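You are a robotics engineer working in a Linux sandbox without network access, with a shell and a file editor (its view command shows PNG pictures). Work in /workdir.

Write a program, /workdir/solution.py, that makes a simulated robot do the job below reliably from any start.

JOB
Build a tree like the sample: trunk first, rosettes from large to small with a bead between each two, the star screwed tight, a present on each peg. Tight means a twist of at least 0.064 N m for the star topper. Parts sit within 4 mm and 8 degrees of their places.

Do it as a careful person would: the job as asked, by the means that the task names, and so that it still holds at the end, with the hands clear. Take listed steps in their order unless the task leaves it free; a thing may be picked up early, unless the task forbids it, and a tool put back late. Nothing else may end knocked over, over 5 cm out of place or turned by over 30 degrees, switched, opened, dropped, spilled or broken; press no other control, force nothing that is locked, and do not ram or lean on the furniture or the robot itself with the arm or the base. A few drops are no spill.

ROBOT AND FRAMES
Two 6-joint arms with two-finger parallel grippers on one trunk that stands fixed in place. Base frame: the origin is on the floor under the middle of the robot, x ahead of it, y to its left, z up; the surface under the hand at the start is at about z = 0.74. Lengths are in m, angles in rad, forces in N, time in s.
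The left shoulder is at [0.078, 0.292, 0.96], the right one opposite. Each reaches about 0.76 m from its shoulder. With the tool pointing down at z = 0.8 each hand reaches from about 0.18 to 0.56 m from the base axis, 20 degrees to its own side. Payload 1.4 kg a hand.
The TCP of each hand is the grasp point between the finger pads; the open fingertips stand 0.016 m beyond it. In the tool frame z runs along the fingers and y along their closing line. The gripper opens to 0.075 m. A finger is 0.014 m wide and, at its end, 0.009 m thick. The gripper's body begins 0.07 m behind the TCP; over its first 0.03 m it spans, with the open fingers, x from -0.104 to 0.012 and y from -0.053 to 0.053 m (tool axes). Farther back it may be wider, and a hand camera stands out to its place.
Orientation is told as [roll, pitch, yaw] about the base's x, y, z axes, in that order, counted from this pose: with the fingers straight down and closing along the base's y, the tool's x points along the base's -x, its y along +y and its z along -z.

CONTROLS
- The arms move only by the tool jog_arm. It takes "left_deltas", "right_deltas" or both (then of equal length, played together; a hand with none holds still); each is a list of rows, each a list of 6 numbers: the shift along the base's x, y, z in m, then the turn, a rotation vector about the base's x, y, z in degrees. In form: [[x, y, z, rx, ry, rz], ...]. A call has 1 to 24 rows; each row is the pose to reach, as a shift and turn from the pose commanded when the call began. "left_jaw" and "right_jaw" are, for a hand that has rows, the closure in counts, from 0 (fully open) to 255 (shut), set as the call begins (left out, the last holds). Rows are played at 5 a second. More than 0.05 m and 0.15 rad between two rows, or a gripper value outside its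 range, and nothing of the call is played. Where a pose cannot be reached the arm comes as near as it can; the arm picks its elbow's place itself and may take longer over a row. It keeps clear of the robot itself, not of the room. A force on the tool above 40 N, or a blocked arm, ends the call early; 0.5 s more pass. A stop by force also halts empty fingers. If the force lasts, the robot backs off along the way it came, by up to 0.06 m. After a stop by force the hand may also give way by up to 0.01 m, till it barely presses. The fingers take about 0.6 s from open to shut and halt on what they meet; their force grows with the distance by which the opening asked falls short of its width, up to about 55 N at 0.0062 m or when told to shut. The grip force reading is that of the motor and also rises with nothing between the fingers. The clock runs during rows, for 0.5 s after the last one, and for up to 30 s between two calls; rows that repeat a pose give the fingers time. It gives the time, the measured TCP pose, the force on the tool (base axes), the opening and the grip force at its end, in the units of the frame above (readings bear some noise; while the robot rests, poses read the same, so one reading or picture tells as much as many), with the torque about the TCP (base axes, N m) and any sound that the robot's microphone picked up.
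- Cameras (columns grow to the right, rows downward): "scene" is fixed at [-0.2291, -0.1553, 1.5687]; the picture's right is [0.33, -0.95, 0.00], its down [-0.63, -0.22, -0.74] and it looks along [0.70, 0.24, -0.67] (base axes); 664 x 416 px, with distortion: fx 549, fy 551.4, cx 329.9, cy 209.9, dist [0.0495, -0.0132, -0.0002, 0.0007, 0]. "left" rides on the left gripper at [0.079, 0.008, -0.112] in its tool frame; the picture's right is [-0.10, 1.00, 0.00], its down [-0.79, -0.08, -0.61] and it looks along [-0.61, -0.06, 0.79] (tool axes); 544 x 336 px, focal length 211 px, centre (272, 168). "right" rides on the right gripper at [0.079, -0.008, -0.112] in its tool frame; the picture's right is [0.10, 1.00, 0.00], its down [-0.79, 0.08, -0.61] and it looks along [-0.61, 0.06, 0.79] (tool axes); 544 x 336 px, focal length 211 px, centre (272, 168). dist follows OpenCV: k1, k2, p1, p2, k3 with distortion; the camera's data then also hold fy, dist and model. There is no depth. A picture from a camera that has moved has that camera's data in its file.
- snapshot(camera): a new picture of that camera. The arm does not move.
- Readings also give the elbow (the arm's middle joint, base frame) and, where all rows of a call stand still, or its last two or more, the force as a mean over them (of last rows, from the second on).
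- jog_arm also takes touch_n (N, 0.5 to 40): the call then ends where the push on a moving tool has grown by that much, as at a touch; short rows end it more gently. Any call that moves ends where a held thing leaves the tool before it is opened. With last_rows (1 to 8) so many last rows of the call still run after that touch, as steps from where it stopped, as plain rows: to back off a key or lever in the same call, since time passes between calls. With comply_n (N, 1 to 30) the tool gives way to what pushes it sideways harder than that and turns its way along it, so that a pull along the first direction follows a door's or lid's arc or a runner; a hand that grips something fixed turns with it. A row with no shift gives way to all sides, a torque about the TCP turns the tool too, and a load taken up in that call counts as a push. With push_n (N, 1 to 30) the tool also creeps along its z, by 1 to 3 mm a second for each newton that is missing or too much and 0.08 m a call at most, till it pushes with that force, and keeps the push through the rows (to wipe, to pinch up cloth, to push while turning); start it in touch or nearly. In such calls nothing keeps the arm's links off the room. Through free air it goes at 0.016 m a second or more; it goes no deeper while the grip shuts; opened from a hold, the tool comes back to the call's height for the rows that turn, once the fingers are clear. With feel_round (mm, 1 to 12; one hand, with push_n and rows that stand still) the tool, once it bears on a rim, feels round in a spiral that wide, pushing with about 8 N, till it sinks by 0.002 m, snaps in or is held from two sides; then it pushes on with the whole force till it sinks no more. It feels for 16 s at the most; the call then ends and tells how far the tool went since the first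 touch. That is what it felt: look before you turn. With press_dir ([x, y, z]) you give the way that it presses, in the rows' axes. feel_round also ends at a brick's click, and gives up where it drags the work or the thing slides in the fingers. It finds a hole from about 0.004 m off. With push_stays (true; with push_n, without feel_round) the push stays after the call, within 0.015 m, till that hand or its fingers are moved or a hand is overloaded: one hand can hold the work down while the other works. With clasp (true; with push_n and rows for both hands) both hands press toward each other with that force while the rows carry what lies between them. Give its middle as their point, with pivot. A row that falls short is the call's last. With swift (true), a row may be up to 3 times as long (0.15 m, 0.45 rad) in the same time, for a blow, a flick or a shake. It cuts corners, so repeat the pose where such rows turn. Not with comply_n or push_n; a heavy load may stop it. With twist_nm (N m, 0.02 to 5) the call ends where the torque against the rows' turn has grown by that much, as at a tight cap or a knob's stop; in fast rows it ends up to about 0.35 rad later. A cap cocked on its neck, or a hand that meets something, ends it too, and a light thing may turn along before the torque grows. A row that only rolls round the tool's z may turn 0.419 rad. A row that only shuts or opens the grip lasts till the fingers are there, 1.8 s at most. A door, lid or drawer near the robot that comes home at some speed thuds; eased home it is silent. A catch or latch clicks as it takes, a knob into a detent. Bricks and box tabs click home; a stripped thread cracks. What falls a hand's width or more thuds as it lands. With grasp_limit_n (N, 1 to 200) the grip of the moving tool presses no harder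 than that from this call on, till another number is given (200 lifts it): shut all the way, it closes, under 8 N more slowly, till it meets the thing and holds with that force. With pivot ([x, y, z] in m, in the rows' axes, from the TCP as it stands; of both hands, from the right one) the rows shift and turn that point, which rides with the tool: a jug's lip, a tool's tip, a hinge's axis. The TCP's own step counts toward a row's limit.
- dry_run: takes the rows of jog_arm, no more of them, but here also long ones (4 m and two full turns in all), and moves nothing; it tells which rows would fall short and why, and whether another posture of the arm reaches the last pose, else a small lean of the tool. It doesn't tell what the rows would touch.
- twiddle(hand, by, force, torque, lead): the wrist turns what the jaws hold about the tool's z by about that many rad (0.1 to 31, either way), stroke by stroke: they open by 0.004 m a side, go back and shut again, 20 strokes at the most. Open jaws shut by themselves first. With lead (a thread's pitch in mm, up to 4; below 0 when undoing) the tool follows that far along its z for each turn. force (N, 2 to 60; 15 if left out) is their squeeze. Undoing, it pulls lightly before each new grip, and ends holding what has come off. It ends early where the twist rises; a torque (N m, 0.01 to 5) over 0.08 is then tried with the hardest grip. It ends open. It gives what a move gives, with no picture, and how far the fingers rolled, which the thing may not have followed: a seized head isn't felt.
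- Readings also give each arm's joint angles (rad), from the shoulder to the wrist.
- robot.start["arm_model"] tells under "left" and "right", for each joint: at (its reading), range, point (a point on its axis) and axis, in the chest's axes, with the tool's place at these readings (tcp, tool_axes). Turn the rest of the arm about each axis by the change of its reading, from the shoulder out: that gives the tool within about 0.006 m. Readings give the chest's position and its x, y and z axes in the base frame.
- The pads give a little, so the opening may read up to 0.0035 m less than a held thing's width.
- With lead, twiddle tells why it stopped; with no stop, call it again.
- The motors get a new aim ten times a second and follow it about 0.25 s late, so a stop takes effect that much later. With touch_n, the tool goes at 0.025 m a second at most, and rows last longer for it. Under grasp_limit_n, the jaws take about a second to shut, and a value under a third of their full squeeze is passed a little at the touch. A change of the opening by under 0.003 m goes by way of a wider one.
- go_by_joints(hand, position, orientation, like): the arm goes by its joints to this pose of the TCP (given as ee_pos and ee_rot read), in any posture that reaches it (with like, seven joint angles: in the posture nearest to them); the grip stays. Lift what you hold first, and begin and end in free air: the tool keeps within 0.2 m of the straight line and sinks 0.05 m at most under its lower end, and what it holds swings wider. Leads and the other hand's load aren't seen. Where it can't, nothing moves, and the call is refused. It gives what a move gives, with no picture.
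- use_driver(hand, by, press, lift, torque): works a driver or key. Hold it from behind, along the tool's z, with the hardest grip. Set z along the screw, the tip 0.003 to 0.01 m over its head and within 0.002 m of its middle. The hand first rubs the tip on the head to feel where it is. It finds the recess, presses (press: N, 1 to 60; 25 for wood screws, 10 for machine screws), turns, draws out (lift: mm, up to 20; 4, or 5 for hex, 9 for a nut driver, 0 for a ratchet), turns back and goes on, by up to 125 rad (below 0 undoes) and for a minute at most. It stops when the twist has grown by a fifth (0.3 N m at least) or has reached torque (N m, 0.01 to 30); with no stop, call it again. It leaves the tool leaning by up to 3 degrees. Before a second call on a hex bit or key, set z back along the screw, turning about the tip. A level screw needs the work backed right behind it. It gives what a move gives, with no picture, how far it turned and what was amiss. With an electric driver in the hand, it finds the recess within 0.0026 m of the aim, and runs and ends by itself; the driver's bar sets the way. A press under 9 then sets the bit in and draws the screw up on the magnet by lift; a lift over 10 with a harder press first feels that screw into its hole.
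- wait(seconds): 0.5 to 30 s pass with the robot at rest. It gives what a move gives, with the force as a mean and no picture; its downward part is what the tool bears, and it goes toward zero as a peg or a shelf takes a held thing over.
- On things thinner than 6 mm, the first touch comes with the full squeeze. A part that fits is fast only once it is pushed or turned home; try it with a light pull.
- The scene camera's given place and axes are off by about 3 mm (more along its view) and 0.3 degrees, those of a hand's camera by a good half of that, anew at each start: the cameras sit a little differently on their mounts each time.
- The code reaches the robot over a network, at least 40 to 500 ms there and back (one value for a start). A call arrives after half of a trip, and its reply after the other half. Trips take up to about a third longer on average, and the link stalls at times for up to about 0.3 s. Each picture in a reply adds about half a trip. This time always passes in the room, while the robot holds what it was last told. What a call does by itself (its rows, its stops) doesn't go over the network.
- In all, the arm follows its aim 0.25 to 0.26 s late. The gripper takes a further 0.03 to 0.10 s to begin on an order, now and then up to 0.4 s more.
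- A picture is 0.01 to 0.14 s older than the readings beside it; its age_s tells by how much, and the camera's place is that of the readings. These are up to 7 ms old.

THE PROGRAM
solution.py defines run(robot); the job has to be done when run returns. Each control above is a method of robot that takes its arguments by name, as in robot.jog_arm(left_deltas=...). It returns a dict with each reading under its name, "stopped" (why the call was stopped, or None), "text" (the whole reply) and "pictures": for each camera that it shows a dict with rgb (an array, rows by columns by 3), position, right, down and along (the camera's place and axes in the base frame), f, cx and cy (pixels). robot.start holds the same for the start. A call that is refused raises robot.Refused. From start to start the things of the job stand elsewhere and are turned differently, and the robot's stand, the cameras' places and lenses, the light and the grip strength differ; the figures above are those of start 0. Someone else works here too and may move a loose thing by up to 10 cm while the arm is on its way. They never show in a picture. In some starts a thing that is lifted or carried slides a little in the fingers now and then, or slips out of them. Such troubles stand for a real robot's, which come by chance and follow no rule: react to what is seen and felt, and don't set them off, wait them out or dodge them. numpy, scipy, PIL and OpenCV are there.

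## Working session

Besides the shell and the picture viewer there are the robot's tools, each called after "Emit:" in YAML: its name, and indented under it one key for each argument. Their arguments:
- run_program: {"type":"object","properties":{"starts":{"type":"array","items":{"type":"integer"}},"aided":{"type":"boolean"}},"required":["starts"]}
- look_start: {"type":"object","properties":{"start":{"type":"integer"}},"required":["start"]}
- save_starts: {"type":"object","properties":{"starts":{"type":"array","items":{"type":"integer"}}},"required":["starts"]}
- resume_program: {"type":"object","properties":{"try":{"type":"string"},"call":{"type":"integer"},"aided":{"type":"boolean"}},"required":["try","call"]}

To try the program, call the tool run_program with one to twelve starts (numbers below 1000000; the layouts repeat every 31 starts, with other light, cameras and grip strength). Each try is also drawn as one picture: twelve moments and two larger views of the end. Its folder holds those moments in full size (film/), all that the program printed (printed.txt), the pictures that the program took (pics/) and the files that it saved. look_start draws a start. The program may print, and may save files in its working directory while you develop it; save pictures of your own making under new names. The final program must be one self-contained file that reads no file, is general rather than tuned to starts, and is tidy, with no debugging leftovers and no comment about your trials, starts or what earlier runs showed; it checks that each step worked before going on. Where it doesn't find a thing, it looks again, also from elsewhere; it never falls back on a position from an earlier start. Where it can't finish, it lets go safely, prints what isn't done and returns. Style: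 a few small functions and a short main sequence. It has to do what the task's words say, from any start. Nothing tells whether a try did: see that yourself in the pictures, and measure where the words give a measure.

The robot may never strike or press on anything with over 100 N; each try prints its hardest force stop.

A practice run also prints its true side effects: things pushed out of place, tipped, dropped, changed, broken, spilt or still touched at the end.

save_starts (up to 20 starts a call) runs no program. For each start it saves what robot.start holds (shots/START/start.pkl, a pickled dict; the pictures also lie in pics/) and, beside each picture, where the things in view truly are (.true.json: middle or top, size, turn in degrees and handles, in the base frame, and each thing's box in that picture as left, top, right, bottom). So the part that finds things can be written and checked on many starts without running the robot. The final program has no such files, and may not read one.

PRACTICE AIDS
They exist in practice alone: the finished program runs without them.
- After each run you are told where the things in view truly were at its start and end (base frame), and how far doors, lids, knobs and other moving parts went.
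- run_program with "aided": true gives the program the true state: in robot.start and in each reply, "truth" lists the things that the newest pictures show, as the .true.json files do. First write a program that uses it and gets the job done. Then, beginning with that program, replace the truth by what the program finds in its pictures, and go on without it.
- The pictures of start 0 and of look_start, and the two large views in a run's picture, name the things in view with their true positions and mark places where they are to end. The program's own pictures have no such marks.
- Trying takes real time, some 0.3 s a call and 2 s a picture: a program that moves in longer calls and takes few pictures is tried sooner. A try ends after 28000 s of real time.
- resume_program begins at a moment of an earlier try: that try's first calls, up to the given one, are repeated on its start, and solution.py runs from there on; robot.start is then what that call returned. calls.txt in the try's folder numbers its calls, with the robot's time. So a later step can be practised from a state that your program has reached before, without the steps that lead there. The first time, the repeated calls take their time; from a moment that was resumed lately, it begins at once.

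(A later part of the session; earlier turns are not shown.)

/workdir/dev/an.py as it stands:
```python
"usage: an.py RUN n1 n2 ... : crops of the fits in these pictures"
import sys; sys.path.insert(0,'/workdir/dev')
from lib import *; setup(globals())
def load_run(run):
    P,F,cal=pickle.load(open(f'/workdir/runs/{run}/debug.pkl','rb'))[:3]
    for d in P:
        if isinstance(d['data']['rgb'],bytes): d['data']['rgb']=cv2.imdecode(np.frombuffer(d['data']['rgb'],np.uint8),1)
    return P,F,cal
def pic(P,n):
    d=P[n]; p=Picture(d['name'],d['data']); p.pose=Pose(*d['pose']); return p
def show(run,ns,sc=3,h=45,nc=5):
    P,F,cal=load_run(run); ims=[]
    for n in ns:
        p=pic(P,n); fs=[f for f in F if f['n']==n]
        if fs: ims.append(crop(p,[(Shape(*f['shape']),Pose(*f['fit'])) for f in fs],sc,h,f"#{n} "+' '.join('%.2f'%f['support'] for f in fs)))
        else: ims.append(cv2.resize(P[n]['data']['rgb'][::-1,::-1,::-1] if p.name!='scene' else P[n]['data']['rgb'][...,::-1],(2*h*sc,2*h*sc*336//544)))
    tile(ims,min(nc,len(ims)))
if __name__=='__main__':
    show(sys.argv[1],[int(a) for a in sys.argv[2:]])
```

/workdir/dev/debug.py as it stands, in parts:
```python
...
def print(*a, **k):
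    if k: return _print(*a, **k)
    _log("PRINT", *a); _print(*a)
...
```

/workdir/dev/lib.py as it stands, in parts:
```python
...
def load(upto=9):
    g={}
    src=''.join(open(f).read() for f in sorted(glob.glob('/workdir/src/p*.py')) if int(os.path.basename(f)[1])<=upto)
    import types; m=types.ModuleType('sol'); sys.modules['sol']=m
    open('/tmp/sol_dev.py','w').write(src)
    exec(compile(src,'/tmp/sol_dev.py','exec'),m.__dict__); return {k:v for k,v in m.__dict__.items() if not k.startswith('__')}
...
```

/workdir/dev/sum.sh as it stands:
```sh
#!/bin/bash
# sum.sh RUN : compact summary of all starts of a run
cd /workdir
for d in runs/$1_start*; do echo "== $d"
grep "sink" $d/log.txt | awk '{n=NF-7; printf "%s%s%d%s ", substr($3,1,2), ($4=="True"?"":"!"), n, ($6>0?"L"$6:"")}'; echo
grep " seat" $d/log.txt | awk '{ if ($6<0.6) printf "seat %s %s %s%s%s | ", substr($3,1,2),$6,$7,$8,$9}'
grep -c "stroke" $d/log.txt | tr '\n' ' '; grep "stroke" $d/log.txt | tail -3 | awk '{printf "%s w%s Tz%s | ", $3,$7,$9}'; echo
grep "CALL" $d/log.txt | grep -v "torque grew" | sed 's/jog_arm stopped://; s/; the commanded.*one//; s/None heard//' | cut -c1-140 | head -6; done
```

Emit:
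run_program:
  starts: [76,78,160,173,174,179,184,164,177,181,183,156]
  aided: true

```text
start 76: the program ran to its end; ended at 1519 s after 755 calls; force stops 0; side effects: none; picture: runs/029_start76/film.png
truly, at the start (base frame, m): tree stand middle [0.545, -0.047, 0.868], turned -92.0 degrees; tree trunk middle [0.384, -0.179, 0.754], turned -87.0 degrees; paper rosette middle [0.675, 0.213, 0.749], turned -70.0 degrees; spacer bead middle [0.436, 0.14, 0.748], turned -102.0 degrees; paper rosette middle [0.627, -0.252, 0.749], turned -87.0 degrees; spacer bead middle [0.445, 0.093, 0.748], turned -88.0 degrees; paper rosette middle [0.465, 0.279, 0.749], turned -160.0 degrees; spacer bead middle [0.382, 0.056, 0.748], turned -82.0 degrees; paper rosette middle [0.56, -0.424, 0.749], turned -96.0 degrees; spacer bead middle [0.396, -0.037, 0.748], turned -125.0 degrees; paper rosette middle [0.518, 0.158, 0.749], turned -99.0 degrees; spacer bead middle [0.441, -0.097, 0.748], turned -105.0 degrees; paper rosette middle [0.484, -0.254, 0.749], turned -61.0 degrees; round present middle [0.676, 0.043, 0.755], turned -101.0 degrees; round present middle [0.708, -0.087, 0.755], turned -106.0 degrees; star topper middle [0.398, -0.273, 0.774], turned -119.0 degrees
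truly, at the end (base frame, m): tree stand middle [0.539, -0.04, 0.868], turned -98.0 degrees; tree trunk middle [0.54, -0.041, 0.774], turned -89.0 degrees; paper rosette middle [0.54, -0.041, 0.797], turned -107.0 degrees; paper rosette middle [0.539, -0.04, 0.832], turned -87.0 degrees; spacer bead middle [0.54, -0.04, 0.815], turned -113.0 degrees; paper rosette middle [0.539, -0.04, 0.867], turned 118.0 degrees; paper rosette middle [0.539, -0.041, 0.902], turned -109.0 degrees; paper rosette middle [0.539, -0.041, 0.937], turned -171.0 degrees; paper rosette middle [0.539, -0.04, 0.972], turned -25.0 degrees; round present middle [0.551, 0.047, 0.775], turned -173.0 degrees; round present middle [0.527, -0.127, 0.775], turned -114.0 degrees; star topper middle [0.539, -0.04, 1.019], turned -156.0 degrees
Trouble: the fingers closed to 0 mm on the present.
The tree is built.

start 78: the program ran to its end; ended at 1249 s after 728 calls; force stops 0; side effects: none; picture: runs/029_start78/film.png
truly, at the start (base frame, m): tree stand middle [0.447, 0.019, 0.868], turned -85.0 degrees; tree trunk middle [0.324, -0.191, 0.754], turned -76.0 degrees; paper rosette middle [0.556, 0.255, 0.749], turned -81.0 degrees; spacer bead middle [0.281, 0.193, 0.748], turned 123.0 degrees; paper rosette middle [0.532, -0.198, 0.749], turned -79.0 degrees; spacer bead middle [0.347, 0.027, 0.748], turned -94.0 degrees; paper rosette middle [0.383, 0.406, 0.749], turned -71.0 degrees; spacer bead middle [0.282, 0.051, 0.748], turned -120.0 degrees; paper rosette middle [0.431, -0.365, 0.749], turned -84.0 degrees; spacer bead middle [0.328, -0.125, 0.748], turned -84.0 degrees; paper rosette middle [0.356, 0.196, 0.749], turned -104.0 degrees; spacer bead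 middle [0.286, -0.054, 0.748], turned -121.0 degrees; paper rosette middle [0.391, -0.193, 0.749], turned -105.0 degrees; round present middle [0.566, 0.066, 0.755], turned -67.0 degrees; round present middle [0.592, -0.004, 0.755], turned -79.0 degrees; star topper middle [0.324, -0.393, 0.774], turned -139.0 degrees
truly, at the end (base frame, m): tree stand middle [0.439, 0.019, 0.868], turned -93.0 degrees; paper rosette middle [0.44, 0.019, 0.797], turned -113.0 degrees; paper rosette middle [0.44, 0.019, 0.832], turned -59.0 degrees; paper rosette middle [0.44, 0.019, 0.867], turned -132.0 degrees; paper rosette middle [0.44, 0.019, 0.902], turned -36.0 degrees; paper rosette middle [0.44, 0.019, 0.936], turned -129.0 degrees; paper rosette middle [0.44, 0.019, 0.971], turned -92.0 degrees; round present middle [0.443, 0.106, 0.775], turned -103.0 degrees; round present middle [0.436, -0.068, 0.775], turned -41.0 degrees; star topper middle [0.439, 0.019, 1.019], turned -145.0 degrees
Trouble: the trunk is not where it was.
The tree is built.

start 160: the program ran to its end; ended at 482 s after 227 calls; force stops 0; side effects: none; picture: runs/029_start160/film.png
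truly, at the start (base frame, m): tree stand middle [0.612, 0.012, 0.868], turned -86.0 degrees; tree trunk middle [0.499, -0.105, 0.754], turned -95.0 degrees; paper rosette middle [0.706, 0.245, 0.749], turned -105.0 degrees; spacer bead middle [0.482, 0.154, 0.748], turned 16.0 degrees; paper rosette middle [0.723, -0.218, 0.749], turned -67.0 degrees; spacer bead middle [0.486, 0.084, 0.748], turned -90.0 degrees; paper rosette middle [0.521, 0.372, 0.749], turned -147.0 degrees; spacer bead middle [0.505, -0.04, 0.748], turned -180.0 degrees; paper rosette middle [0.561, -0.317, 0.749], turned -113.0 degrees; spacer bead middle [0.466, 0.036, 0.748], turned -102.0 degrees; paper rosette middle [0.5, 0.245, 0.749], turned -89.0 degrees; spacer bead middle [0.432, -0.052, 0.748], turned -86.0 degrees; paper rosette middle [0.474, -0.186, 0.749], turned -112.0 degrees; round present middle [0.722, 0.055, 0.755], turned -88.0 degrees; round present middle [0.729, -0.005, 0.755], turned -100.0 degrees; star topper middle [0.447, -0.359, 0.774], turned 51.0 degrees
truly, at the end (base frame, m): tree stand middle [0.611, 0.012, 0.868], turned -86.0 degrees; tree trunk middle [0.499, -0.105, 0.754], turned -95.0 degrees; paper rosette middle [0.706, 0.245, 0.749], turned -105.0 degrees; spacer bead middle [0.482, 0.154, 0.748], turned 16.0 degrees; paper rosette middle [0.723, -0.218, 0.749], turned -67.0 degrees; spacer bead middle [0.486, 0.084, 0.748], turned -90.0 degrees; paper rosette middle [0.521, 0.372, 0.749], turned -147.0 degrees; spacer bead middle [0.505, -0.04, 0.748], turned -180.0 degrees; paper rosette middle [0.561, -0.317, 0.749], turned -113.0 degrees; spacer bead middle [0.466, 0.036, 0.748], turned -102.0 degrees; paper rosette middle [0.5, 0.245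, 0.749], turned -89.0 degrees; spacer bead middle [0.432, -0.052, 0.748], turned -86.0 degrees; paper rosette middle [0.474, -0.186, 0.749], turned -112.0 degrees; round present middle [0.769, 0.039, 0.755], turned -90.0 degrees; round present middle [0.729, -0.005, 0.755], turned -100.0 degrees; star topper middle [0.447, -0.359, 0.774], turned 51.0 degrees
Trouble: the fingers closed to 0 mm on the present.
Trouble: the fingers closed to 0 mm on the present.
Trouble: no hand can get at the part.
Trouble: no hand can get at the part.
Trouble: no hand can get at the part.
Trouble: no hand can get at the part.
Trouble: no hand can get at the part.
Not done: the trunk (30 mm), the rosette (140 mm), the bead (22 mm), the rosette (122 mm), the bead (22 mm), the rosette (104 mm), the bead (22 mm), the rosette (86 mm), the bead (22 mm), the rosette (68 mm), the bead (22 mm), the rosette (52 mm), screwing the star tight, finding the pegs, the first present, the second present

start 173: the program ran to its end; ended at 1327 s after 683 calls; force stops 0; side effects: none; picture: runs/029_start173/film.png
truly, at the start (base frame, m): tree stand middle [0.562, -0.091, 0.868], turned -94.0 degrees; tree trunk middle [0.392, -0.237, 0.754], turned -85.0 degrees; paper rosette middle [0.639, 0.111, 0.749], turned -88.0 degrees; spacer bead middle [0.453, -0.011, 0.748], turned 0.0 degrees; paper rosette middle [0.663, -0.339, 0.749], turned -92.0 degrees; spacer bead middle [0.455, 0.033, 0.748], turned -115.0 degrees; paper rosette middle [0.532, 0.301, 0.749], turned -54.0 degrees; spacer bead middle [0.424, -0.051, 0.748], turned -92.0 degrees; paper rosette middle [0.512, -0.48, 0.749], turned -107.0 degrees; spacer bead middle [0.446, -0.105, 0.748], turned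 -106.0 degrees; paper rosette middle [0.464, 0.145, 0.749], turned -60.0 degrees; spacer bead middle [0.386, -0.14, 0.748], turned 9.0 degrees; paper rosette middle [0.424, -0.309, 0.749], turned -69.0 degrees; round present middle [0.707, -0.077, 0.755], turned -93.0 degrees; round present middle [0.678, -0.132, 0.755], turned -91.0 degrees; star topper middle [0.657, -0.542, 0.774], turned 70.0 degrees
truly, at the end (base frame, m): tree stand middle [0.555, -0.086, 0.868], turned -100.0 degrees; tree trunk middle [0.556, -0.086, 0.774], turned -93.0 degrees; paper rosette middle [0.556, -0.086, 0.797], turned -107.0 degrees; spacer bead middle [0.555, -0.086, 0.919], turned -7.0 degrees; paper rosette middle [0.556, -0.086, 0.832], turned -70.0 degrees; spacer bead middle [0.555, -0.086, 0.954], turned -142.0 degrees; paper rosette middle [0.555, -0.086, 0.867], turned -101.0 degrees; paper rosette middle [0.555, -0.086, 0.902], turned -66.0 degrees; spacer bead middle [0.556, -0.086, 0.849], turned -115.0 degrees; paper rosette middle [0.556, -0.086, 0.936], turned -97.0 degrees; spacer bead middle [0.556, -0.086, 0.815], turned -3.0 degrees; paper rosette middle [0.555, -0.086, 0.971], turned -51.0 degrees; round present middle [0.539, -0.173, 0.775], turned -48.0 degrees; round present middle [0.57, 0.001, 0.775], turned 177.0 degrees; star topper middle [0.555, -0.086, 1.019], turned 104.0 degrees
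The tree is built.

start 174: the program ran to its end; ended at 1412 s after 701 calls; force stops 0; side effects: none; picture: runs/029_start174/film.png
truly, at the start (base frame, m): tree stand middle [0.541, -0.076, 0.868], turned 78.0 degrees; tree trunk middle [0.44, -0.289, 0.754], turned -58.0 degrees; paper rosette middle [0.689, 0.14, 0.749], turned -88.0 degrees; spacer bead middle [0.375, -0.007, 0.748], turned -92.0 degrees; paper rosette middle [0.653, -0.324, 0.749], turned -84.0 degrees; spacer bead middle [0.418, -0.003, 0.748], turned -112.0 degrees; paper rosette middle [0.532, 0.258, 0.749], turned -75.0 degrees; spacer bead middle [0.386, -0.135, 0.748], turned -79.0 degrees; paper rosette middle [0.568, -0.465, 0.749], turned -94.0 degrees; spacer bead middle [0.417, -0.051, 0.748], turned -71.0 degrees; paper rosette middle [0.504, 0.103, 0.749], turned -106.0 degrees; spacer bead middle [0.433, -0.24, 0.748], turned -82.0 degrees; paper rosette middle [0.525, -0.298, 0.749], turned -18.0 degrees; round present middle [0.662, -0.062, 0.755], turned -116.0 degrees; round present middle [0.663, -0.138, 0.755], turned -60.0 degrees; star topper middle [0.416, -0.372, 0.774], turned -176.0 degrees
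truly, at the end (base frame, m): tree stand middle [0.536, -0.072, 0.868], turned 73.0 degrees; tree trunk middle [0.537, -0.072, 0.774], turned -2.0 degrees; paper rosette middle [0.537, -0.072, 0.797], turned -114.0 degrees; spacer bead middle [0.537, -0.072, 0.815], turned -118.0 degrees; paper rosette middle [0.537, -0.072, 0.832], turned -49.0 degrees; paper rosette middle [0.537, -0.072, 0.867], turned -110.0 degrees; spacer bead middle [0.537, -0.072, 0.919], turned -92.0 degrees; paper rosette middle [0.537, -0.072, 0.902], turned -61.0 degrees; spacer bead middle [0.537, -0.072, 0.849], turned -92.0 degrees; paper rosette middle [0.537, -0.072, 0.936], turned -136.0 degrees; spacer bead middle [0.537, -0.072, 0.954], turned -71.0 degrees; paper rosette middle [0.537, -0.072, 0.971], turned -4.0 degrees; round present middle [0.511, -0.156, 0.775], turned -64.0 degrees; round present middle [0.563, 0.012, 0.775], turned -133.0 degrees; star topper middle [0.536, -0.072, 1.019], turned -157.0 degrees
The tree is built.

start 179: the program ran to its end; ended at 1576 s after 738 calls; force stops 0; side effects: none; picture: runs/029_start179/film.png
truly, at the start (base frame, m): tree stand middle [0.52, -0.092, 0.868], turned -79.0 degrees; tree trunk middle [0.413, -0.291, 0.754], turned -79.0 degrees; paper rosette middle [0.71, 0.119, 0.749], turned -97.0 degrees; spacer bead middle [0.49, 0.069, 0.748], turned -91.0 degrees; paper rosette middle [0.618, -0.304, 0.749], turned -93.0 degrees; spacer bead middle [0.406, 0.045, 0.748], turned -109.0 degrees; paper rosette middle [0.538, 0.29, 0.749], turned 101.0 degrees; spacer bead middle [0.402, -0.008, 0.748], turned -53.0 degrees; paper rosette middle [0.485, -0.446, 0.749], turned -55.0 degrees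; spacer bead middle [0.394, -0.101, 0.748], turned -109.0 degrees; paper rosette middle [0.458, 0.154, 0.749], turned -120.0 degrees; spacer bead middle [0.378, -0.159, 0.748], turned -78.0 degrees; paper rosette middle [0.491, -0.299, 0.749], turned -103.0 degrees; round present middle [0.652, -0.082, 0.755], turned -63.0 degrees; round present middle [0.677, -0.137, 0.755], turned 118.0 degrees; star topper middle [0.518, -0.563, 0.774], turned 101.0 degrees
truly, at the end (base frame, m): tree stand middle [0.514, -0.087, 0.868], turned -86.0 degrees; tree trunk middle [0.514, -0.087, 0.774], turned -72.0 degrees; paper rosette middle [0.515, -0.087, 0.797], turned -129.0 degrees; spacer bead middle [0.515, -0.087, 0.815], turned -95.0 degrees; paper rosette middle [0.515, -0.087, 0.832], turned -82.0 degrees; spacer bead middle [0.515, -0.087, 0.919], turned -138.0 degrees; paper rosette middle [0.515, -0.087, 0.867], turned 57.0 degrees; spacer bead middle [0.515, -0.087, 0.849], turned -97.0 degrees; paper rosette middle [0.515, -0.087, 0.902], turned -6.0 degrees; paper rosette middle [0.515, -0.088, 0.936], turned -149.0 degrees; spacer bead middle [0.515, -0.087, 0.954], turned -94.0 degrees; paper rosette middle [0.515, -0.087, 0.971], turned -88.0 degrees; round present middle [0.509, 0.0, 0.775], turned -165.0 degrees; round present middle [0.52, -0.175, 0.775], turned 173.0 degrees; star topper middle [0.514, -0.087, 1.019], turned -159.0 degrees
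Trouble: the trunk is not where it was.
The tree is built.

start 184: the program ran to its end; ended at 1489 s after 698 calls; force stops 0; side effects: none; picture: runs/029_start184/film.png
truly, at the start (base frame, m): tree stand middle [0.52, -0.118, 0.868], turned -91.0 degrees; tree trunk middle [0.403, -0.241, 0.754], turned -94.0 degrees; paper rosette middle [0.656, 0.087, 0.749], turned -100.0 degrees; spacer bead middle [0.48, 0.041, 0.748], turned -81.0 degrees; paper rosette middle [0.625, -0.305, 0.749], turned -90.0 degrees; spacer bead middle [0.379, -0.02, 0.748], turned -101.0 degrees; paper rosette middle [0.496, 0.274, 0.749], turned 101.0 degrees; spacer bead middle [0.423, 0.025, 0.748], turned -89.0 degrees; paper rosette middle [0.454, -0.406, 0.749], turned -93.0 degrees; spacer bead middle [0.406, -0.111, 0.748], turned -101.0 degrees; paper rosette middle [0.499, 0.137, 0.749], turned -53.0 degrees; spacer bead middle [0.403, -0.068, 0.748], turned -94.0 degrees; paper rosette middle [0.501, -0.285, 0.749], turned 145.0 degrees; round present middle [0.677, -0.086, 0.755], turned -80.0 degrees; round present middle [0.625, -0.073, 0.755], turned 107.0 degrees; star topper middle [0.44, -0.526, 0.774], turned -146.0 degrees
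truly, at the end (base frame, m): tree stand middle [0.516, -0.114, 0.868], turned -94.0 degrees; tree trunk middle [0.515, -0.113, 0.774], turned -91.0 degrees; paper rosette middle [0.516, -0.114, 0.797], turned -110.0 degrees; paper rosette middle [0.516, -0.114, 0.832], turned -71.0 degrees; spacer bead middle [0.516, -0.113, 0.954], turned -128.0 degrees; paper rosette middle [0.516, -0.114, 0.867], turned 62.0 degrees; paper rosette middle [0.515, -0.113, 0.902], turned -52.0 degrees; paper rosette middle [0.515, -0.113, 0.936], turned -85.0 degrees; spacer bead middle [0.515, -0.113, 0.919], turned -122.0 degrees; paper rosette middle [0.516, -0.114, 0.971], turned 157.0 degrees; round present middle [0.51, -0.201, 0.775], turned -43.0 degrees; round present middle [0.522, -0.026, 0.775], turned 55.0 degrees; star topper middle [0.516, -0.114, 1.019], turned -159.0 degrees
Trouble: the rosette is not where it was.
The tree is built.

start 164: the program ran to its end; ended at 1177 s after 677 calls; force stops 0; side effects: none; picture: runs/029_start164/film.png
truly, at the start (base frame, m): tree stand middle [0.535, 0.015, 0.868], turned -90.0 degrees; tree trunk middle [0.414, -0.157, 0.754], turned -91.0 degrees; paper rosette middle [0.692, 0.234, 0.749], turned -87.0 degrees; spacer bead middle [0.431, 0.142, 0.748], turned -83.0 degrees; paper rosette middle [0.643, -0.248, 0.749], turned -83.0 degrees; spacer bead middle [0.402, 0.088, 0.748], turned -143.0 degrees; paper rosette middle [0.621, 0.419, 0.749], turned -142.0 degrees; spacer bead middle [0.438, 0.042, 0.748], turned -61.0 degrees; paper rosette middle [0.563, -0.389, 0.749], turned -76.0 degrees; spacer bead middle [0.435, -0.01, 0.748], turned -67.0 degrees; paper rosette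 middle [0.43, 0.224, 0.749], turned 151.0 degrees; spacer bead middle [0.401, -0.056, 0.748], turned -64.0 degrees; paper rosette middle [0.498, -0.143, 0.749], turned 157.0 degrees; round present middle [0.559, 0.181, 0.755], turned -95.0 degrees; round present middle [0.662, 0.069, 0.755], turned -153.0 degrees; star topper middle [0.521, -0.263, 0.774], turned -2.0 degrees
truly, at the end (base frame, m): tree stand middle [0.542, 0.02, 0.868], turned -99.0 degrees; tree trunk middle [0.542, 0.019, 0.774], turned -64.0 degrees; paper rosette middle [0.542, 0.019, 0.797], turned -117.0 degrees; paper rosette middle [0.542, 0.02, 0.832], turned -26.0 degrees; paper rosette middle [0.542, 0.019, 0.867], turned 163.0 degrees; paper rosette middle [0.542, 0.02, 0.902], turned -42.0 degrees; paper rosette middle [0.542, 0.02, 0.936], turned 118.0 degrees; paper rosette middle [0.542, 0.02, 0.971], turned 163.0 degrees; round present middle [0.556, 0.106, 0.775], turned -178.0 degrees; round present middle [0.528, -0.067, 0.775], turned -73.0 degrees; star topper middle [0.542, 0.02, 1.019], turned 27.0 degrees
The tree is built.

start 177: the program ran to its end; ended at 1166 s after 661 calls; force stops 0; side effects: none; picture: runs/029_start177/film.png
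truly, at the start (base frame, m): tree stand middle [0.511, -0.059, 0.868], turned -91.0 degrees; tree trunk middle [0.375, -0.242, 0.754], turned -89.0 degrees; paper rosette middle [0.655, 0.18, 0.749], turned -90.0 degrees; spacer bead middle [0.355, 0.09, 0.748], turned -52.0 degrees; paper rosette middle [0.645, -0.265, 0.749], turned -73.0 degrees; spacer bead middle [0.364, 0.031, 0.748], turned -145.0 degrees; paper rosette middle [0.418, 0.301, 0.749], turned 100.0 degrees; spacer bead middle [0.415, -0.109, 0.748], turned -86.0 degrees; paper rosette middle [0.452, -0.384, 0.749], turned -90.0 degrees; spacer bead middle [0.362, -0.053, 0.748], turned -105.0 degrees; paper rosette middle [0.429, 0.17, 0.749], turned 91.0 degrees; spacer bead middle [0.486, -0.204, 0.748], turned 30.0 degrees; paper rosette middle [0.51, -0.272, 0.749], turned -75.0 degrees; round present middle [0.637, 0.013, 0.755], turned -53.0 degrees; round present middle [0.629, -0.083, 0.755], turned -110.0 degrees; star topper middle [0.552, -0.414, 0.774], turned 55.0 degrees
truly, at the end (base frame, m): tree stand middle [0.508, -0.055, 0.868], turned -95.0 degrees; tree trunk middle [0.508, -0.056, 0.774], turned -59.0 degrees; paper rosette middle [0.508, -0.056, 0.797], turned -116.0 degrees; paper rosette middle [0.508, -0.055, 0.832], turned -44.0 degrees; paper rosette middle [0.508, -0.055, 0.867], turned 62.0 degrees; paper rosette middle [0.508, -0.055, 0.902], turned -49.0 degrees; paper rosette middle [0.508, -0.055, 0.936], turned 68.0 degrees; paper rosette middle [0.508, -0.055, 0.971], turned -54.0 degrees; round present middle [0.516, 0.032, 0.775], turned -106.0 degrees; round present middle [0.5, -0.142, 0.775], turned -114.0 degrees; star topper middle [0.508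, -0.055, 1.019], turned 29.0 degrees
The tree is built.

start 181: the program ran to its end; ended at 1223 s after 669 calls; force stops 0; side effects: none; picture: runs/029_start181/film.png
truly, at the start (base frame, m): tree stand middle [0.439, -0.051, 0.868], turned -94.0 degrees; tree trunk middle [0.309, -0.236, 0.754], turned -94.0 degrees; paper rosette middle [0.583, 0.157, 0.749], turned -95.0 degrees; spacer bead middle [0.301, 0.094, 0.748], turned -104.0 degrees; paper rosette middle [0.541, -0.286, 0.749], turned -92.0 degrees; spacer bead middle [0.273, 0.022, 0.748], turned -91.0 degrees; paper rosette middle [0.378, 0.311, 0.749], turned -77.0 degrees; spacer bead middle [0.318, -0.015, 0.748], turned -105.0 degrees; paper rosette middle [0.477, -0.422, 0.749], turned -115.0 degrees; spacer bead middle [0.309, -0.078, 0.748], turned -82.0 degrees; paper rosette middle [0.405, 0.178, 0.749], turned -107.0 degrees; spacer bead middle [0.325, -0.153, 0.748], turned -66.0 degrees; paper rosette middle [0.404, -0.252, 0.749], turned 15.0 degrees; round present middle [0.596, -0.006, 0.755], turned -103.0 degrees; round present middle [0.592, -0.127, 0.755], turned -77.0 degrees; star topper middle [0.315, -0.376, 0.774], turned 167.0 degrees
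truly, at the end (base frame, m): tree stand middle [0.433, -0.048, 0.868], turned -99.0 degrees; tree trunk middle [0.433, -0.048, 0.774], turned -70.0 degrees; paper rosette middle [0.434, -0.048, 0.797], turned -118.0 degrees; spacer bead middle [0.434, -0.047, 0.815], turned -129.0 degrees; paper rosette middle [0.434, -0.048, 0.832], turned -70.0 degrees; paper rosette middle [0.433, -0.048, 0.867], turned -127.0 degrees; paper rosette middle [0.433, -0.047, 0.902], turned -85.0 degrees; spacer bead middle [0.434, -0.048, 0.849], turned -70.0 degrees; paper rosette middle [0.433, -0.048, 0.936], turned -135.0 degrees; paper rosette middle [0.433, -0.047, 0.971], turned 36.0 degrees; round present middle [0.447, 0.039, 0.775], turned -172.0 degrees; round present middle [0.42, -0.134, 0.775], turned -17.0 degrees; star topper middle [0.433, -0.048, 1.019], turned -149.0 degrees
Trouble: the rosette is not where it was.
The tree is built.

start 183: the program ran to its end; ended at 1225 s after 679 calls; force stops 0; side effects: none; picture: runs/029_start183/film.png
truly, at the start (base frame, m): tree stand middle [0.514, -0.074, 0.868], turned -87.0 degrees; tree trunk middle [0.362, -0.234, 0.754], turned 144.0 degrees; paper rosette middle [0.608, 0.135, 0.749], turned -94.0 degrees; spacer bead middle [0.353, 0.103, 0.748], turned -99.0 degrees; paper rosette middle [0.605, -0.336, 0.749], turned -9.0 degrees; spacer bead middle [0.488, 0.106, 0.748], turned -106.0 degrees; paper rosette middle [0.404, 0.273, 0.749], turned -96.0 degrees; spacer bead middle [0.347, -0.061, 0.748], turned 94.0 degrees; paper rosette middle [0.52, -0.475, 0.749], turned -89.0 degrees; spacer bead middle [0.403, -0.162, 0.748], turned -69.0 degrees; paper rosette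 middle [0.422, 0.1, 0.749], turned -88.0 degrees; spacer bead middle [0.339, -0.138, 0.748], turned -119.0 degrees; paper rosette middle [0.421, -0.322, 0.749], turned -75.0 degrees; round present middle [0.672, -0.089, 0.755], turned 22.0 degrees; round present middle [0.612, -0.133, 0.755], turned -80.0 degrees; star topper middle [0.358, -0.322, 0.774], turned -83.0 degrees
truly, at the end (base frame, m): tree stand middle [0.51, -0.072, 0.868], turned -90.0 degrees; tree trunk middle [0.51, -0.072, 0.774], turned 160.0 degrees; paper rosette middle [0.511, -0.072, 0.797], turned -110.0 degrees; spacer bead middle [0.51, -0.072, 0.954], turned -133.0 degrees; paper rosette middle [0.51, -0.071, 0.832], turned 15.0 degrees; spacer bead middle [0.51, -0.072, 0.919], turned -109.0 degrees; paper rosette middle [0.51, -0.072, 0.867], turned -157.0 degrees; paper rosette middle [0.51, -0.072, 0.902], turned -44.0 degrees; spacer bead middle [0.51, -0.072, 0.815], turned -65.0 degrees; paper rosette middle [0.51, -0.072, 0.936], turned -102.0 degrees; paper rosette middle [0.51, -0.072, 0.971], turned -45.0 degrees; round present middle [0.51, -0.159, 0.775], turned 54.0 degrees; round present middle [0.51, 0.016, 0.775], turned -100.0 degrees; star topper middle [0.51, -0.072, 1.019], turned 25.0 degrees
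The tree is built.

start 156: the program ran to its end; ended at 1243 s after 708 calls; force stops 0; side effects: none; picture: runs/029_start156/film.png
truly, at the start (base frame, m): tree stand middle [0.537, -0.09, 0.868], turned -100.0 degrees; tree trunk middle [0.395, -0.264, 0.754], turned -90.0 degrees; paper rosette middle [0.71, 0.141, 0.749], turned -98.0 degrees; spacer bead middle [0.376, 0.08, 0.748], turned -101.0 degrees; paper rosette middle [0.65, -0.32, 0.749], turned -106.0 degrees; spacer bead middle [0.466, 0.059, 0.748], turned -101.0 degrees; paper rosette middle [0.516, 0.299, 0.749], turned -110.0 degrees; spacer bead middle [0.39, -0.017, 0.748], turned -50.0 degrees; paper rosette middle [0.556, -0.479, 0.749], turned -79.0 degrees; spacer bead middle [0.402, -0.074, 0.748], turned 64.0 degrees; paper rosette middle [0.508, 0.145, 0.749], turned -5.0 degrees; spacer bead middle [0.387, -0.206, 0.748], turned -100.0 degrees; paper rosette middle [0.514, -0.304, 0.749], turned -106.0 degrees; round present middle [0.671, -0.058, 0.755], turned -82.0 degrees; round present middle [0.651, -0.118, 0.755], turned -81.0 degrees; star topper middle [0.416, -0.365, 0.774], turned -173.0 degrees
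truly, at the end (base frame, m): tree stand middle [0.534, -0.086, 0.868], turned -103.0 degrees; tree trunk middle [0.534, -0.086, 0.774], turned -94.0 degrees; paper rosette middle [0.535, -0.086, 0.797], turned -127.0 degrees; spacer bead middle [0.535, -0.086, 0.919], turned -137.0 degrees; paper rosette middle [0.535, -0.086, 0.832], turned -92.0 degrees; spacer bead middle [0.535, -0.085, 0.815], turned -137.0 degrees; paper rosette middle [0.534, -0.086, 0.867], turned -156.0 degrees; paper rosette middle [0.535, -0.085, 0.902], turned -48.0 degrees; paper rosette middle [0.535, -0.086, 0.936], turned -31.0 degrees; spacer bead middle [0.535, -0.086, 0.954], turned -93.0 degrees; paper rosette middle [0.535, -0.085, 0.971], turned -76.0 degrees; round present middle [0.555, 0.0, 0.775], turned -154.0 degrees; round present middle [0.515, -0.171, 0.775], turned -49.0 degrees; star topper middle [0.534, -0.086, 1.019], turned -158.0 degrees
The tree is built.
```

```bash
cd /workdir; dev/sum.sh 029 2>&1 | cut -c1-220; awk '$1>40 && $1<190' runs/029_start160/log.txt | grep -vE "locate #[0-6] |locate #(9|1[0-5]) .* (brass|red|brown)" | grep -E "TAKE|PRINT|play|gold" | cut -c1-150 | head -70
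```

```text
== runs/029_start156
tr3 ro3 be3 ro3 be3 ro2 be3 ro3 be3 ro3 be5 ro3 st1 pr4 pr2 
25 False w48 Tz0.03 | True w10 Tz-0.09 | True w10 Tz-0.05 | 
== runs/029_start160

0 
== runs/029_start164
tr3 ro2 be3 ro4 be3 ro3 be5 ro2 be3 ro3 be3 ro4 st1 pr2 pr3 
seat ro 0.45 [-0.8,-1.2,-0.3] | seat ro 0.45 [-1.2,-1.3,-1.9] | seat ro 0.57 [-0.5,-0.3,-0.8] | 25 False w10 Tz-0.02 | True w48 Tz-0.02 | True w48 Tz-0.09 | 
== runs/029_start173
tr5 ro3L1 be3 ro4 be4 ro2L2 be3 ro3 be4 ro3 be5 ro4 st2 pr2 pr1 
seat ro 0.52 [-0.8,-0.3,-2.3] | 25 False w10 Tz0.06 | True w48 Tz-0.09 | True w48 Tz-0.03 | 
== runs/029_start174
tr3 ro2 be3 ro5 be4 ro7 be4 ro3 be3 ro4 be3 ro4 st1 pr2 pr2 
25 False w48 Tz0.07 | True w10 Tz-0.02 | True w10 Tz-0.1 | 
== runs/029_start177
tr3 ro3 be3 ro4 be3 ro3 be2 ro3 be3 ro2 be9 ro4 st1 pr2 pr4 
25 False w48 Tz0.04 | True w10 Tz0.04 | True w10 Tz-0.07 | 
  78.7 CALL 45  stopped in row 16 (left hand): the held thing left the tool heard: thud []
== runs/029_start179
tr5 ro3 be5 ro4 be4 ro2 be3 ro3 be4 ro4 be2 ro3 st1 pr3 pr2 
seat ro 0.52 [-0.2,-0.2,-0.1] | 25 False w48 Tz0.04 | True w10 Tz-0.07 | True w10 Tz-0.07 | 
== runs/029_start181
tr5 ro5 be4 ro5 be3 ro3 be6 ro4 be3 ro6 be3 ro3 st1 pr3 pr2 
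25 False w48 Tz0.05 | True w10 Tz0.0 | True w10 Tz0.02 | 
== runs/029_start183
tr2 ro3 be2 ro4 be2 ro2 be3 ro3 be4 ro4 be4 ro8L2 st1 pr2 pr2 
25 False w48 Tz-0.01 | True w10 Tz-0.08 | True w10 Tz-0.03 | 
== runs/029_start184
tr3 ro3 be5 ro5 be3 ro2 be4 ro5 be4 ro3 be3 ro3 st1 pr2 pr3 
25 False w48 Tz0.05 | True w10 Tz0.02 | True w10 Tz-0.03 | 
== runs/029_start76
tr4 ro3 be4 ro4 be2 ro3 be2 ro3 be2 ro5 be2 ro4 st1 pr3 pr2 
26 False w48 Tz0.04 | True w10 Tz-0.03 | True w10 Tz-0.04 | 
== runs/029_start78
tr3 ro3 be5 ro4 be5 ro3 be5 ro3 be4 ro5 be5 ro5 st2 pr4 pr3 
seat tr 0.53 [-0.7,-0.4,-2.7] | seat ro 0.50 [-0.1,0.1,-1.0] | seat be 0.59 [-0.4,-0.5,-0.3] | seat ro 0.33 [0.5,1.0,-1.2] | 25 False w10 Tz0.03 | True w48 Tz-0.09 | True w48 Tz-0.06 | 
  54.5       play 20 l at [664.2, 72.9, 806.2] yt -20 42 lag [-0.5, 0.7, 0.4] w 50.2 F [-5.5, 1.3, 1.0] Tz 0.03 
  55.7       play 21 l at [664.4, 73.1, 806.6] yt -20 42 lag [-0.3, 0.9, 0.8] w 50.2 F [-1.7, 0.5, -0.4] Tz 0.01 
  55.7    locate #7 left gold sup 0.86 [3.4, -4.3, 1.9]
  57.0       play 23 l at [701.2, 58.0, 784.7] yt -21 56 lag [0.2, -0.5, 0.7] w 50.2 F [-3.2, 2.2, 1.1] Tz 0.01 
  58.2       play 24 l at [701.2, 58.1, 785.0] yt -21 56 lag [0.3, -0.4, 1.0] w 50.2 F [-1.1, 0.7, 1.9] Tz 0.04 
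  58.2    locate #8 left gold sup 0.62 [4.4, -4.2, 1.1]
  58.2    locate #7 left gold sup 0.86 [3.4, -4.3, 1.9]
  58.2    locate #8 left gold sup 0.62 [4.4, -4.2, 1.1]
  58.2    locate #7 left gold sup 0.86 [-2.2, 0.7, 1.3]
  58.2    locate #8 left gold sup 0.61 [-1.4, 0.9, 0.5]
  58.2 TAKE present r14 left yaw+0 tilt 56 roll 0 gap -4 room 24 [719.1, 48.7, 740.4] call 25
  60.2       play 26 l at [721.8, 49.3, 764.3] yt -21 56 lag [0.8, 1.4, 3.9] w 50.2 F [-7.4, 2.1, 1.6] Tz -0.02 
  61.5       play 27 l at [721.5, 47.5, 764.1] yt -21 56 lag [0.5, -0.5, 9.7] w 50.2 F [-3.3, 1.6, 2.9] Tz -0.04 
  62.2       play 28 l at [721.9, 47.5, 763.6] yt -21 56 lag [0.8, -0.4, 9.2] w 50.2 F [-1.7, 1.0, 7.8] Tz -0.03 
  63.0       play 29 l at [722.0, 47.9, 763.1] yt -21 56 lag [0.9, -0.0, 8.7] w 50.2 F [-3.8, 1.2, 8.5] Tz 0.02 
  63.8       play 30 l at [722.0, 47.7, 762.6] yt -21 56 lag [0.9, -0.2, 8.2] w 50.2 F [-2.8, 1.4, 10.9] Tz -0.04 
  64.6       play 31 l at [721.9, 47.7, 762.2] yt -21 56 lag [0.8, -0.2, 7.8] w 50.2 F [-3.3, 2.2, 11.5] Tz -0.01 
  65.4       play 32 l at [721.7, 47.2, 761.8] yt -21 56 lag [0.6, -0.7, 7.4] w 50.2 F [-5.2, 1.1, 14.1] Tz -0.03 
  69.8       play 33 l at [722.2, 47.9, 762.6] yt -21 56 lag [1.0, -0.1, 8.2] w 0.1 F [-5.7, 2.0, 13.0] Tz -0.01 
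  71.2       play 34 l at [722.3, 48.0, 762.5] yt -21 56 lag [1.1, -0.0, 8.1] w 49.4 F [-3.5, 1.4, 14.2] Tz -0.01 
  72.2       play 35 l at [714.9, 50.0, 774.8] yt -21 60 lag [6.6, -2.8, -9.3] w 49.4 F [4.4, -1.3, 1.6] Tz 0.03 
  72.2 PRINT Trouble: the fingers closed to 0 mm on the present.
  76.2       play 36 l at [261.6, 131.3, 988.1] yt -5 8 lag [-6.3, 0.6, -35.5] w 74.8 F [-0.5, 1.4, -2.0] Tz 0.0 
  77.4       play 37 l at [261.8, 131.5, 988.1] yt -5 8 lag [-6.1, 0.8, -35.5] w 74.8 F [0.2, 0.0, -0.3] Tz 0.02 
  79.5       play 39 r at [269.0, -130.1, 1020.8] yt 5 8 lag [1.0, 0.0, -2.8] w 74.7 F [-2.1, -1.4, -1.7] Tz 0.02 
  81.9       play 40 r at [269.2, -130.2, 1020.9] yt 5 8 lag [1.2, -0.1, -2.7] w 74.7 F [-0.5, -0.2, -0.3] Tz -0.01 
  83.5       play 42 l at [343.2, 148.5, 1032.1] yt -15 33 lag [-1.7, -0.1, -12.1] w 74.8 F [1.3, -0.9, 1.0] Tz 0.04 
  84.8       play 43 l at [343.2, 148.5, 1032.0] yt -15 33 lag [-1.7, -0.1, -12.2] w 74.8 F [-0.2, -0.3, 0.2] Tz 0.01 
  86.4       play 45 r at [345.4, -148.8, 1045.7] yt 15 33 lag [0.5, -0.2, 1.5] w 74.7 F [-0.8, 0.0, 0.0] Tz -0.01 
  87.6       play 46 r at [345.3, -148.8, 1045.7] yt 15 33 lag [0.4, -0.2, 1.5] w 74.7 F [1.4, 0.1, 0.5] Tz -0.01 
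  89.5       play 48 l at [321.6, 342.2, 1024.1] yt 8 22 lag [-0.4, 1.9, -9.4] w 74.8 F [-1.3, -0.6, -2.0] Tz 0.0 
  90.7       play 49 l at [321.6, 342.2, 1024.5] yt 8 22 lag [-0.4, 1.8, -9.0] w 74.8 F [-0.1, 0.0, -0.4] Tz -0.03 
  92.6       play 51 r at [323.1, -345.0, 1033.7] yt -8 23 lag [0.8, -4.5, 0.2] w 74.7 F [1.6, -0.6, 1.1] Tz -0.01 
  93.8       play 52 r at [323.0, -344.9, 1033.6] yt -8 23 lag [0.8, -4.4, 0.1] w 74.7 F [-0.2, 0.0, -0.6] Tz -0.04 
 104.3       play 55 l at [551.2, 158.6, 952.3] yt -25 22 lag [0.5, -0.5, -1.2] w 74.8 F [5.3, -1.1, 1.9] Tz -0.02 
 105.5       play 56 l at [550.4, 158.6, 950.3] yt -25 22 lag [-0.2, -0.6, -3.3] w 74.8 F [0.4, -0.2, 0.6] Tz 0.04 
 107.6       play 58 l at [491.3, 319.6, 952.7] yt -0 15 lag [2.4, -0.4, -0.8] w 74.8 F [-0.2, -0.3, -0.6] Tz 0.04 
 108.8       play 59 l at [491.3, 319.6, 952.7] yt -0 15 lag [2.4, -0.4, -0.8] w 74.8 F [0.7, 0.1, 0.2] Tz 0.04 
 110.7       play 61 r at [488.7, -298.3, 954.1] yt -0 15 lag [-0.1, 1.7, 0.6] w 74.7 F [-5.1, -0.3, -2.6] Tz -0.02 
 111.9       play 62 r at [489.2, -298.5, 954.8] yt -0 15 lag [0.3, 1.5, 1.3] w 74.7 F [-1.6, 0.1, -0.2] Tz -0.01 
 114.0       play 64 l at [301.6, 229.4, 985.5] yt -0 -0 lag [-3.1, -0.6, 1.5] w 74.8 F [1.3, -0.4, 1.7] Tz -0.01 
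 115.2       play 65 l at [301.5, 229.7, 985.6] yt -0 -0 lag [-3.1, -0.3, 1.5] w 74.8 F [1.3, -0.2, 0.0] Tz -0.01 
 117.3       play 67 r at [308.9, -208.9, 983.0] yt 0 0 lag [4.2, 1.1, -0.9] w 74.7 F [3.6, 0.7, 1.4] Tz -0.02 
 118.5       play 68 r at [307.9, -209.0, 982.7] yt 0 -0 lag [3.3, 1.0, -1.3] w 74.7 F [0.2, -0.3, 0.7] Tz 0.02 
 150.4       play 70 l at [661.4, 82.3, 810.8] yt -31 40 lag [2.7, -0.2, 5.0] w 51.0 F [5.7, -1.9, -0.5] Tz 0.02 
 151.7       play 71 l at [660.9, 83.3, 809.7] yt -31 39 lag [2.3, 0.7, 3.9] w 51.0 F [0.8, 0.4, 0.4] Tz 0.03 
 151.7    locate #21 left gold sup 0.85 [2.7, -1.6, 2.3]
 153.3       play 73 l at [695.1, 62.3, 787.9] yt -31 53 lag [2.9, -0.4, 3.9] w 51.0 F [3.5, -1.5, 0.1] Tz -0.04 
 154.5       play 74 l at [694.5, 63.3, 786.0] yt -31 53 lag [2.4, 0.6, 2.0] w 51.0 F [0.7, 0.1, 0.1] Tz 0.0 
 154.5    locate #22 left gold sup 0.27 [7.6, 5.3, 8.3]
 154.5    locate #21 left gold sup 0.85 [2.7, -1.6, 2.3]
 154.5    locate #22 left gold sup 0.27 [7.6, 5.3, 8.3]
 154.5    locate #21 left gold sup 0.85 [12.3, -13.0, -11.2]
 154.5    locate #22 left gold sup 0.23 [1.0, 2.0, -0.0]
 154.5    locate #21 left gold sup 0.85 [2.7, -1.6, 2.3]
 154.5    locate #21 left gold sup 0.85 [-3.1, 2.1, 2.3]
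 154.5 TAKE present r14 left yaw-10 tilt 53 roll 0 gap 11 room 23 [708.9, 52.4, 740.0] call 75
 156.3       play 76 l at [709.5, 52.1, 760.3] yt -31 53 lag [-1.1, 0.8, 0.3] w 51.0 F [-5.0, 2.1, 0.8] Tz 0.01 
 157.5       play 77 l at [709.4, 50.0, 754.2] yt -31 53 lag [-1.2, -1.4, 0.2] w 51.0 F [-1.8, 0.1, 0.9] Tz -0.04 
 162.1       play 78 l at [709.3, 49.7, 752.2] yt -31 53 lag [-1.3, -1.7, -1.8] w 0.1 F [-1.1, 0.1, -0.5] Tz -0.01 
 163.5       play 79 l at [709.4, 49.5, 751.7] yt -31 53 lag [-1.2, -1.9, -2.3] w 49.8 F [0.5, 0.5, 0.8] Tz 0.01 
 164.5       play 80 l at [695.5, 56.6, 776.1] yt -31 52 lag [-2.0, -2.6, -7.9] w 49.8 F [1.8, 0.3, -0.2] Tz 0.0 
 164.5 PRINT Trouble: the fingers closed to 0 mm on the present.
 168.5       play 81 l at [264.2, 111.6, 1017.9] yt -5 8 lag [-3.8, 1.3, -5.8] w 74.9 F [-1.7, 1.7, -2.5] Tz -0.02 
 169.7       play 82 l at [264.2, 111.9, 1018.5] yt -5 8 lag [-3.7, 1.6, -5.2] w 74.9 F [-0.3, 0.6, -0.9] Tz 0.0 
 171.2       play 84 r at [265.3, -107.9, 1022.5] yt 5 8 lag [-2.7, 2.1, -1.1] w 74.7 F [-2.7, -2.3, -2.3] Tz 0.03 
 173.7       play 85 r at [265.7, -108.2, 1022.6] yt 5 8 lag [-2.3, 1.8, -1.0] w 74.7 F [-1.2, 0.1, -0.7] Tz 0.01 
 175.4       play 87 l at [345.5, 123.9, 1047.3] yt -15 33 lag [0.4, -4.9, 2.9] w 74.9 F [0.8, -0.2, 1.8] Tz -0.03 
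 176.6       play 88 l at [345.4, 123.7, 1047.3] yt -15 33 lag [0.3, -5.1, 2.9] w 74.9 F [0.3, 0.3, 0.8] Tz -0.04 
 178.3       play 90 r at [341.2, -128.1, 1043.0] yt 15 33 lag [-3.7, 0.6, -1.2] w 74.7 F [-1.5, -1.0, -1.2] Tz -0.06 
```

```bash
cd /workdir; cat > dev/tr.py <<'EOF'
"tr.py RUN name [n0 n1]: true positions of a kind of thing over the pictures, when they change"
import sys,pickle
P=pickle.load(open(f'/workdir/runs/{sys.argv[1]}/debug.pkl','rb'))[0]; seen=[]
for n,d in enumerate(P):
    for t in d['truth'] or []:
        if sys.argv[2] in t['name'] and (t['centre'],t['tilt']) not in seen:
            seen.append((t['centre'],t['tilt'])); print('#%d'%n,d['name'],'t %.0f'%d['state']['time'],t['name'],t['centre'],t['tilt'])
EOF
python dev/tr.py 029_start160 present; grep SURVEY runs/029_start160/log.txt | head -2; OMP_NUM_THREADS=1 python dev/an.py 029_start160 7 8 21 22; python dev/tr.py 029_start76 present | head; grep -B22 "closed to 0" runs/029_start76/log.txt | cut -c1-150
```

```text
#0 left t 5 round present [0.722, 0.055, 0.755] 0
#0 left t 5 round present [0.729, -0.005, 0.755] 0
#9 left t 77 round present [0.71, 0.059, 0.755] 0
#22 left t 154 round present [0.769, 0.039, 0.755] 0
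  20.8 SURVEY 7 True [610.2, 10.6, 995.5] yaw 25.0 [('tr', 15, 494, -107), ('be', 11, 427, -54), ('be', 11, 477, 153), ('be', 11, 461, 35), ('be', 11, 481, 83), ('pr', 14, 722, -6), ('ro', 51, 517, 372), ('ro', 68, 701, 244), ('ro', 43, 556, -318), ('be', 11, 500, -41), ('ro', 26, 470, -188), ('ro', 61, 716, -219), ('ro', 34, 496, 245), ('st', 25, 442, -361), ('pr', 14, 713, 54)]
 118.5 SURVEY 21 True [607.4, 10.1, 995.5] yaw 95.0 [('be', 11, 461, 34), ('be', 11, 427, -56), ('tr', 15, 494, -108), ('be', 11, 500, -43), ('ro', 61, 716, -221), ('ro', 69, 701, 242), ('be', 11, 478, 152), ('be', 11, 482, 82), ('pr', 14, 723, -8), ('ro', 43, 557, -319), ('pr', 14, 703, 56), ('ro', 26, 470, -189), ('ro', 34, 497, 243), ('ro', 52, 518, 371), ('st', 25, 442, -361)]
#0 left t 4 round present [0.676, 0.043, 0.755] 0
#0 left t 4 round present [0.708, -0.087, 0.755] 0
#110 left t 1313 round present [0.546, 0.049, 0.8] 1
#112 left t 1316 round present [0.553, 0.047, 0.799] 1
#114 left t 1318 round present [0.551, 0.045, 0.798] 1
#116 left t 1337 round present [0.551, 0.043, 0.775] 0
#121 left t 1377 round present [0.74, -0.084, 0.755] 0
#131 right t 1448 round present [0.551, 0.047, 0.775] 0
#131 right t 1448 round present [0.522, -0.392, 0.778] 5
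#132 right t 1458 round present [0.533, -0.398, 0.755] 0
1347.8    locate #118 right gold sup 0.90 [9.3, 10.5, -3.7]
1347.8    locate #117 right gold sup 0.87 [8.7, 9.7, -3.5]
1347.8    locate #118 right gold sup 0.90 [9.3, 10.5, -3.7]
1347.8    locate #117 right gold sup 0.87 [2.4, 2.1, -1.6]
1347.8    locate #118 right gold sup 0.90 [3.1, 2.9, -1.8]
1350.3       play 662 r at [656.0, -111.6, 798.2] yt 39 46 lag [-1.4, 3.0, -6.9] w 50.4 F [-2.6, -1.7, -0.7] Tz -0.01 
1351.9       play 663 r at [655.9, -111.5, 798.4] yt 39 46 lag [-1.5, 3.1, -6.7] w 50.4 F [0.3, 0.2, -0.9] Tz -0.01 
1351.9    locate #119 right gold sup 0.86 [3.3, -0.5, -3.8]
1354.2       play 665 r at [690.8, -89.8, 785.5] yt 39 52 lag [-1.3, -3.1, 1.7] w 50.4 F [-4.9, -1.0, 1.3] Tz 0.0 
1355.7       play 666 r at [691.2, -90.1, 786.1] yt 39 53 lag [-1.1, -3.4, 2.2] w 50.4 F [-1.9, -0.9, 1.7] Tz 0.0 
1355.7    locate #120 right gold sup 0.89 [3.1, 2.6, -3.4]
1355.7    locate #119 right gold sup 0.86 [3.3, -0.5, -3.8]
1355.7    locate #120 right gold sup 0.89 [3.1, 2.6, -3.4]
1355.7    locate #119 right gold sup 0.86 [9.3, 6.5, -5.6]
1355.7    locate #120 right gold sup 0.89 [9.2, 9.8, -5.4]
1355.7 TAKE present r14 right yaw+20 tilt 53 roll 0 gap 14 room 12 [696.1, -85.6, 742.0] call 667
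1358.1       play 668 r at [700.8, -84.0, 764.4] yt 39 53 lag [3.2, 0.3, 2.4] w 50.4 F [-6.2, -1.2, 1.8] Tz 0.0 
1359.6       play 669 r at [698.5, -84.1, 757.6] yt 39 53 lag [0.9, 0.2, 1.4] w 50.4 F [-3.6, -0.1, 1.6] Tz 0.01 
1362.3       play 670 r at [698.5, -84.3, 757.7] yt 39 53 lag [0.9, 0.0, 1.5] w 50.4 F [-0.2, -0.2, 0.4] Tz -0.02 
1367.1       play 671 r at [698.0, -83.5, 754.8] yt 39 53 lag [0.3, 0.8, -1.4] w 0.0 F [-0.6, 0.4, 0.8] Tz 0.01 
1368.8       play 672 r at [697.1, -83.4, 753.3] yt 39 53 lag [-0.6, 0.9, -2.9] w 50.2 F [0.7, 0.6, 0.1] Tz -0.01 
1370.7       play 673 r at [686.3, -90.9, 779.1] yt 39 53 lag [0.3, 2.9, -4.9] w 50.2 F [7.1, 1.8, -1.1] Tz -0.06 
1370.7 PRINT Trouble: the fingers closed to 0 mm on the present.
```

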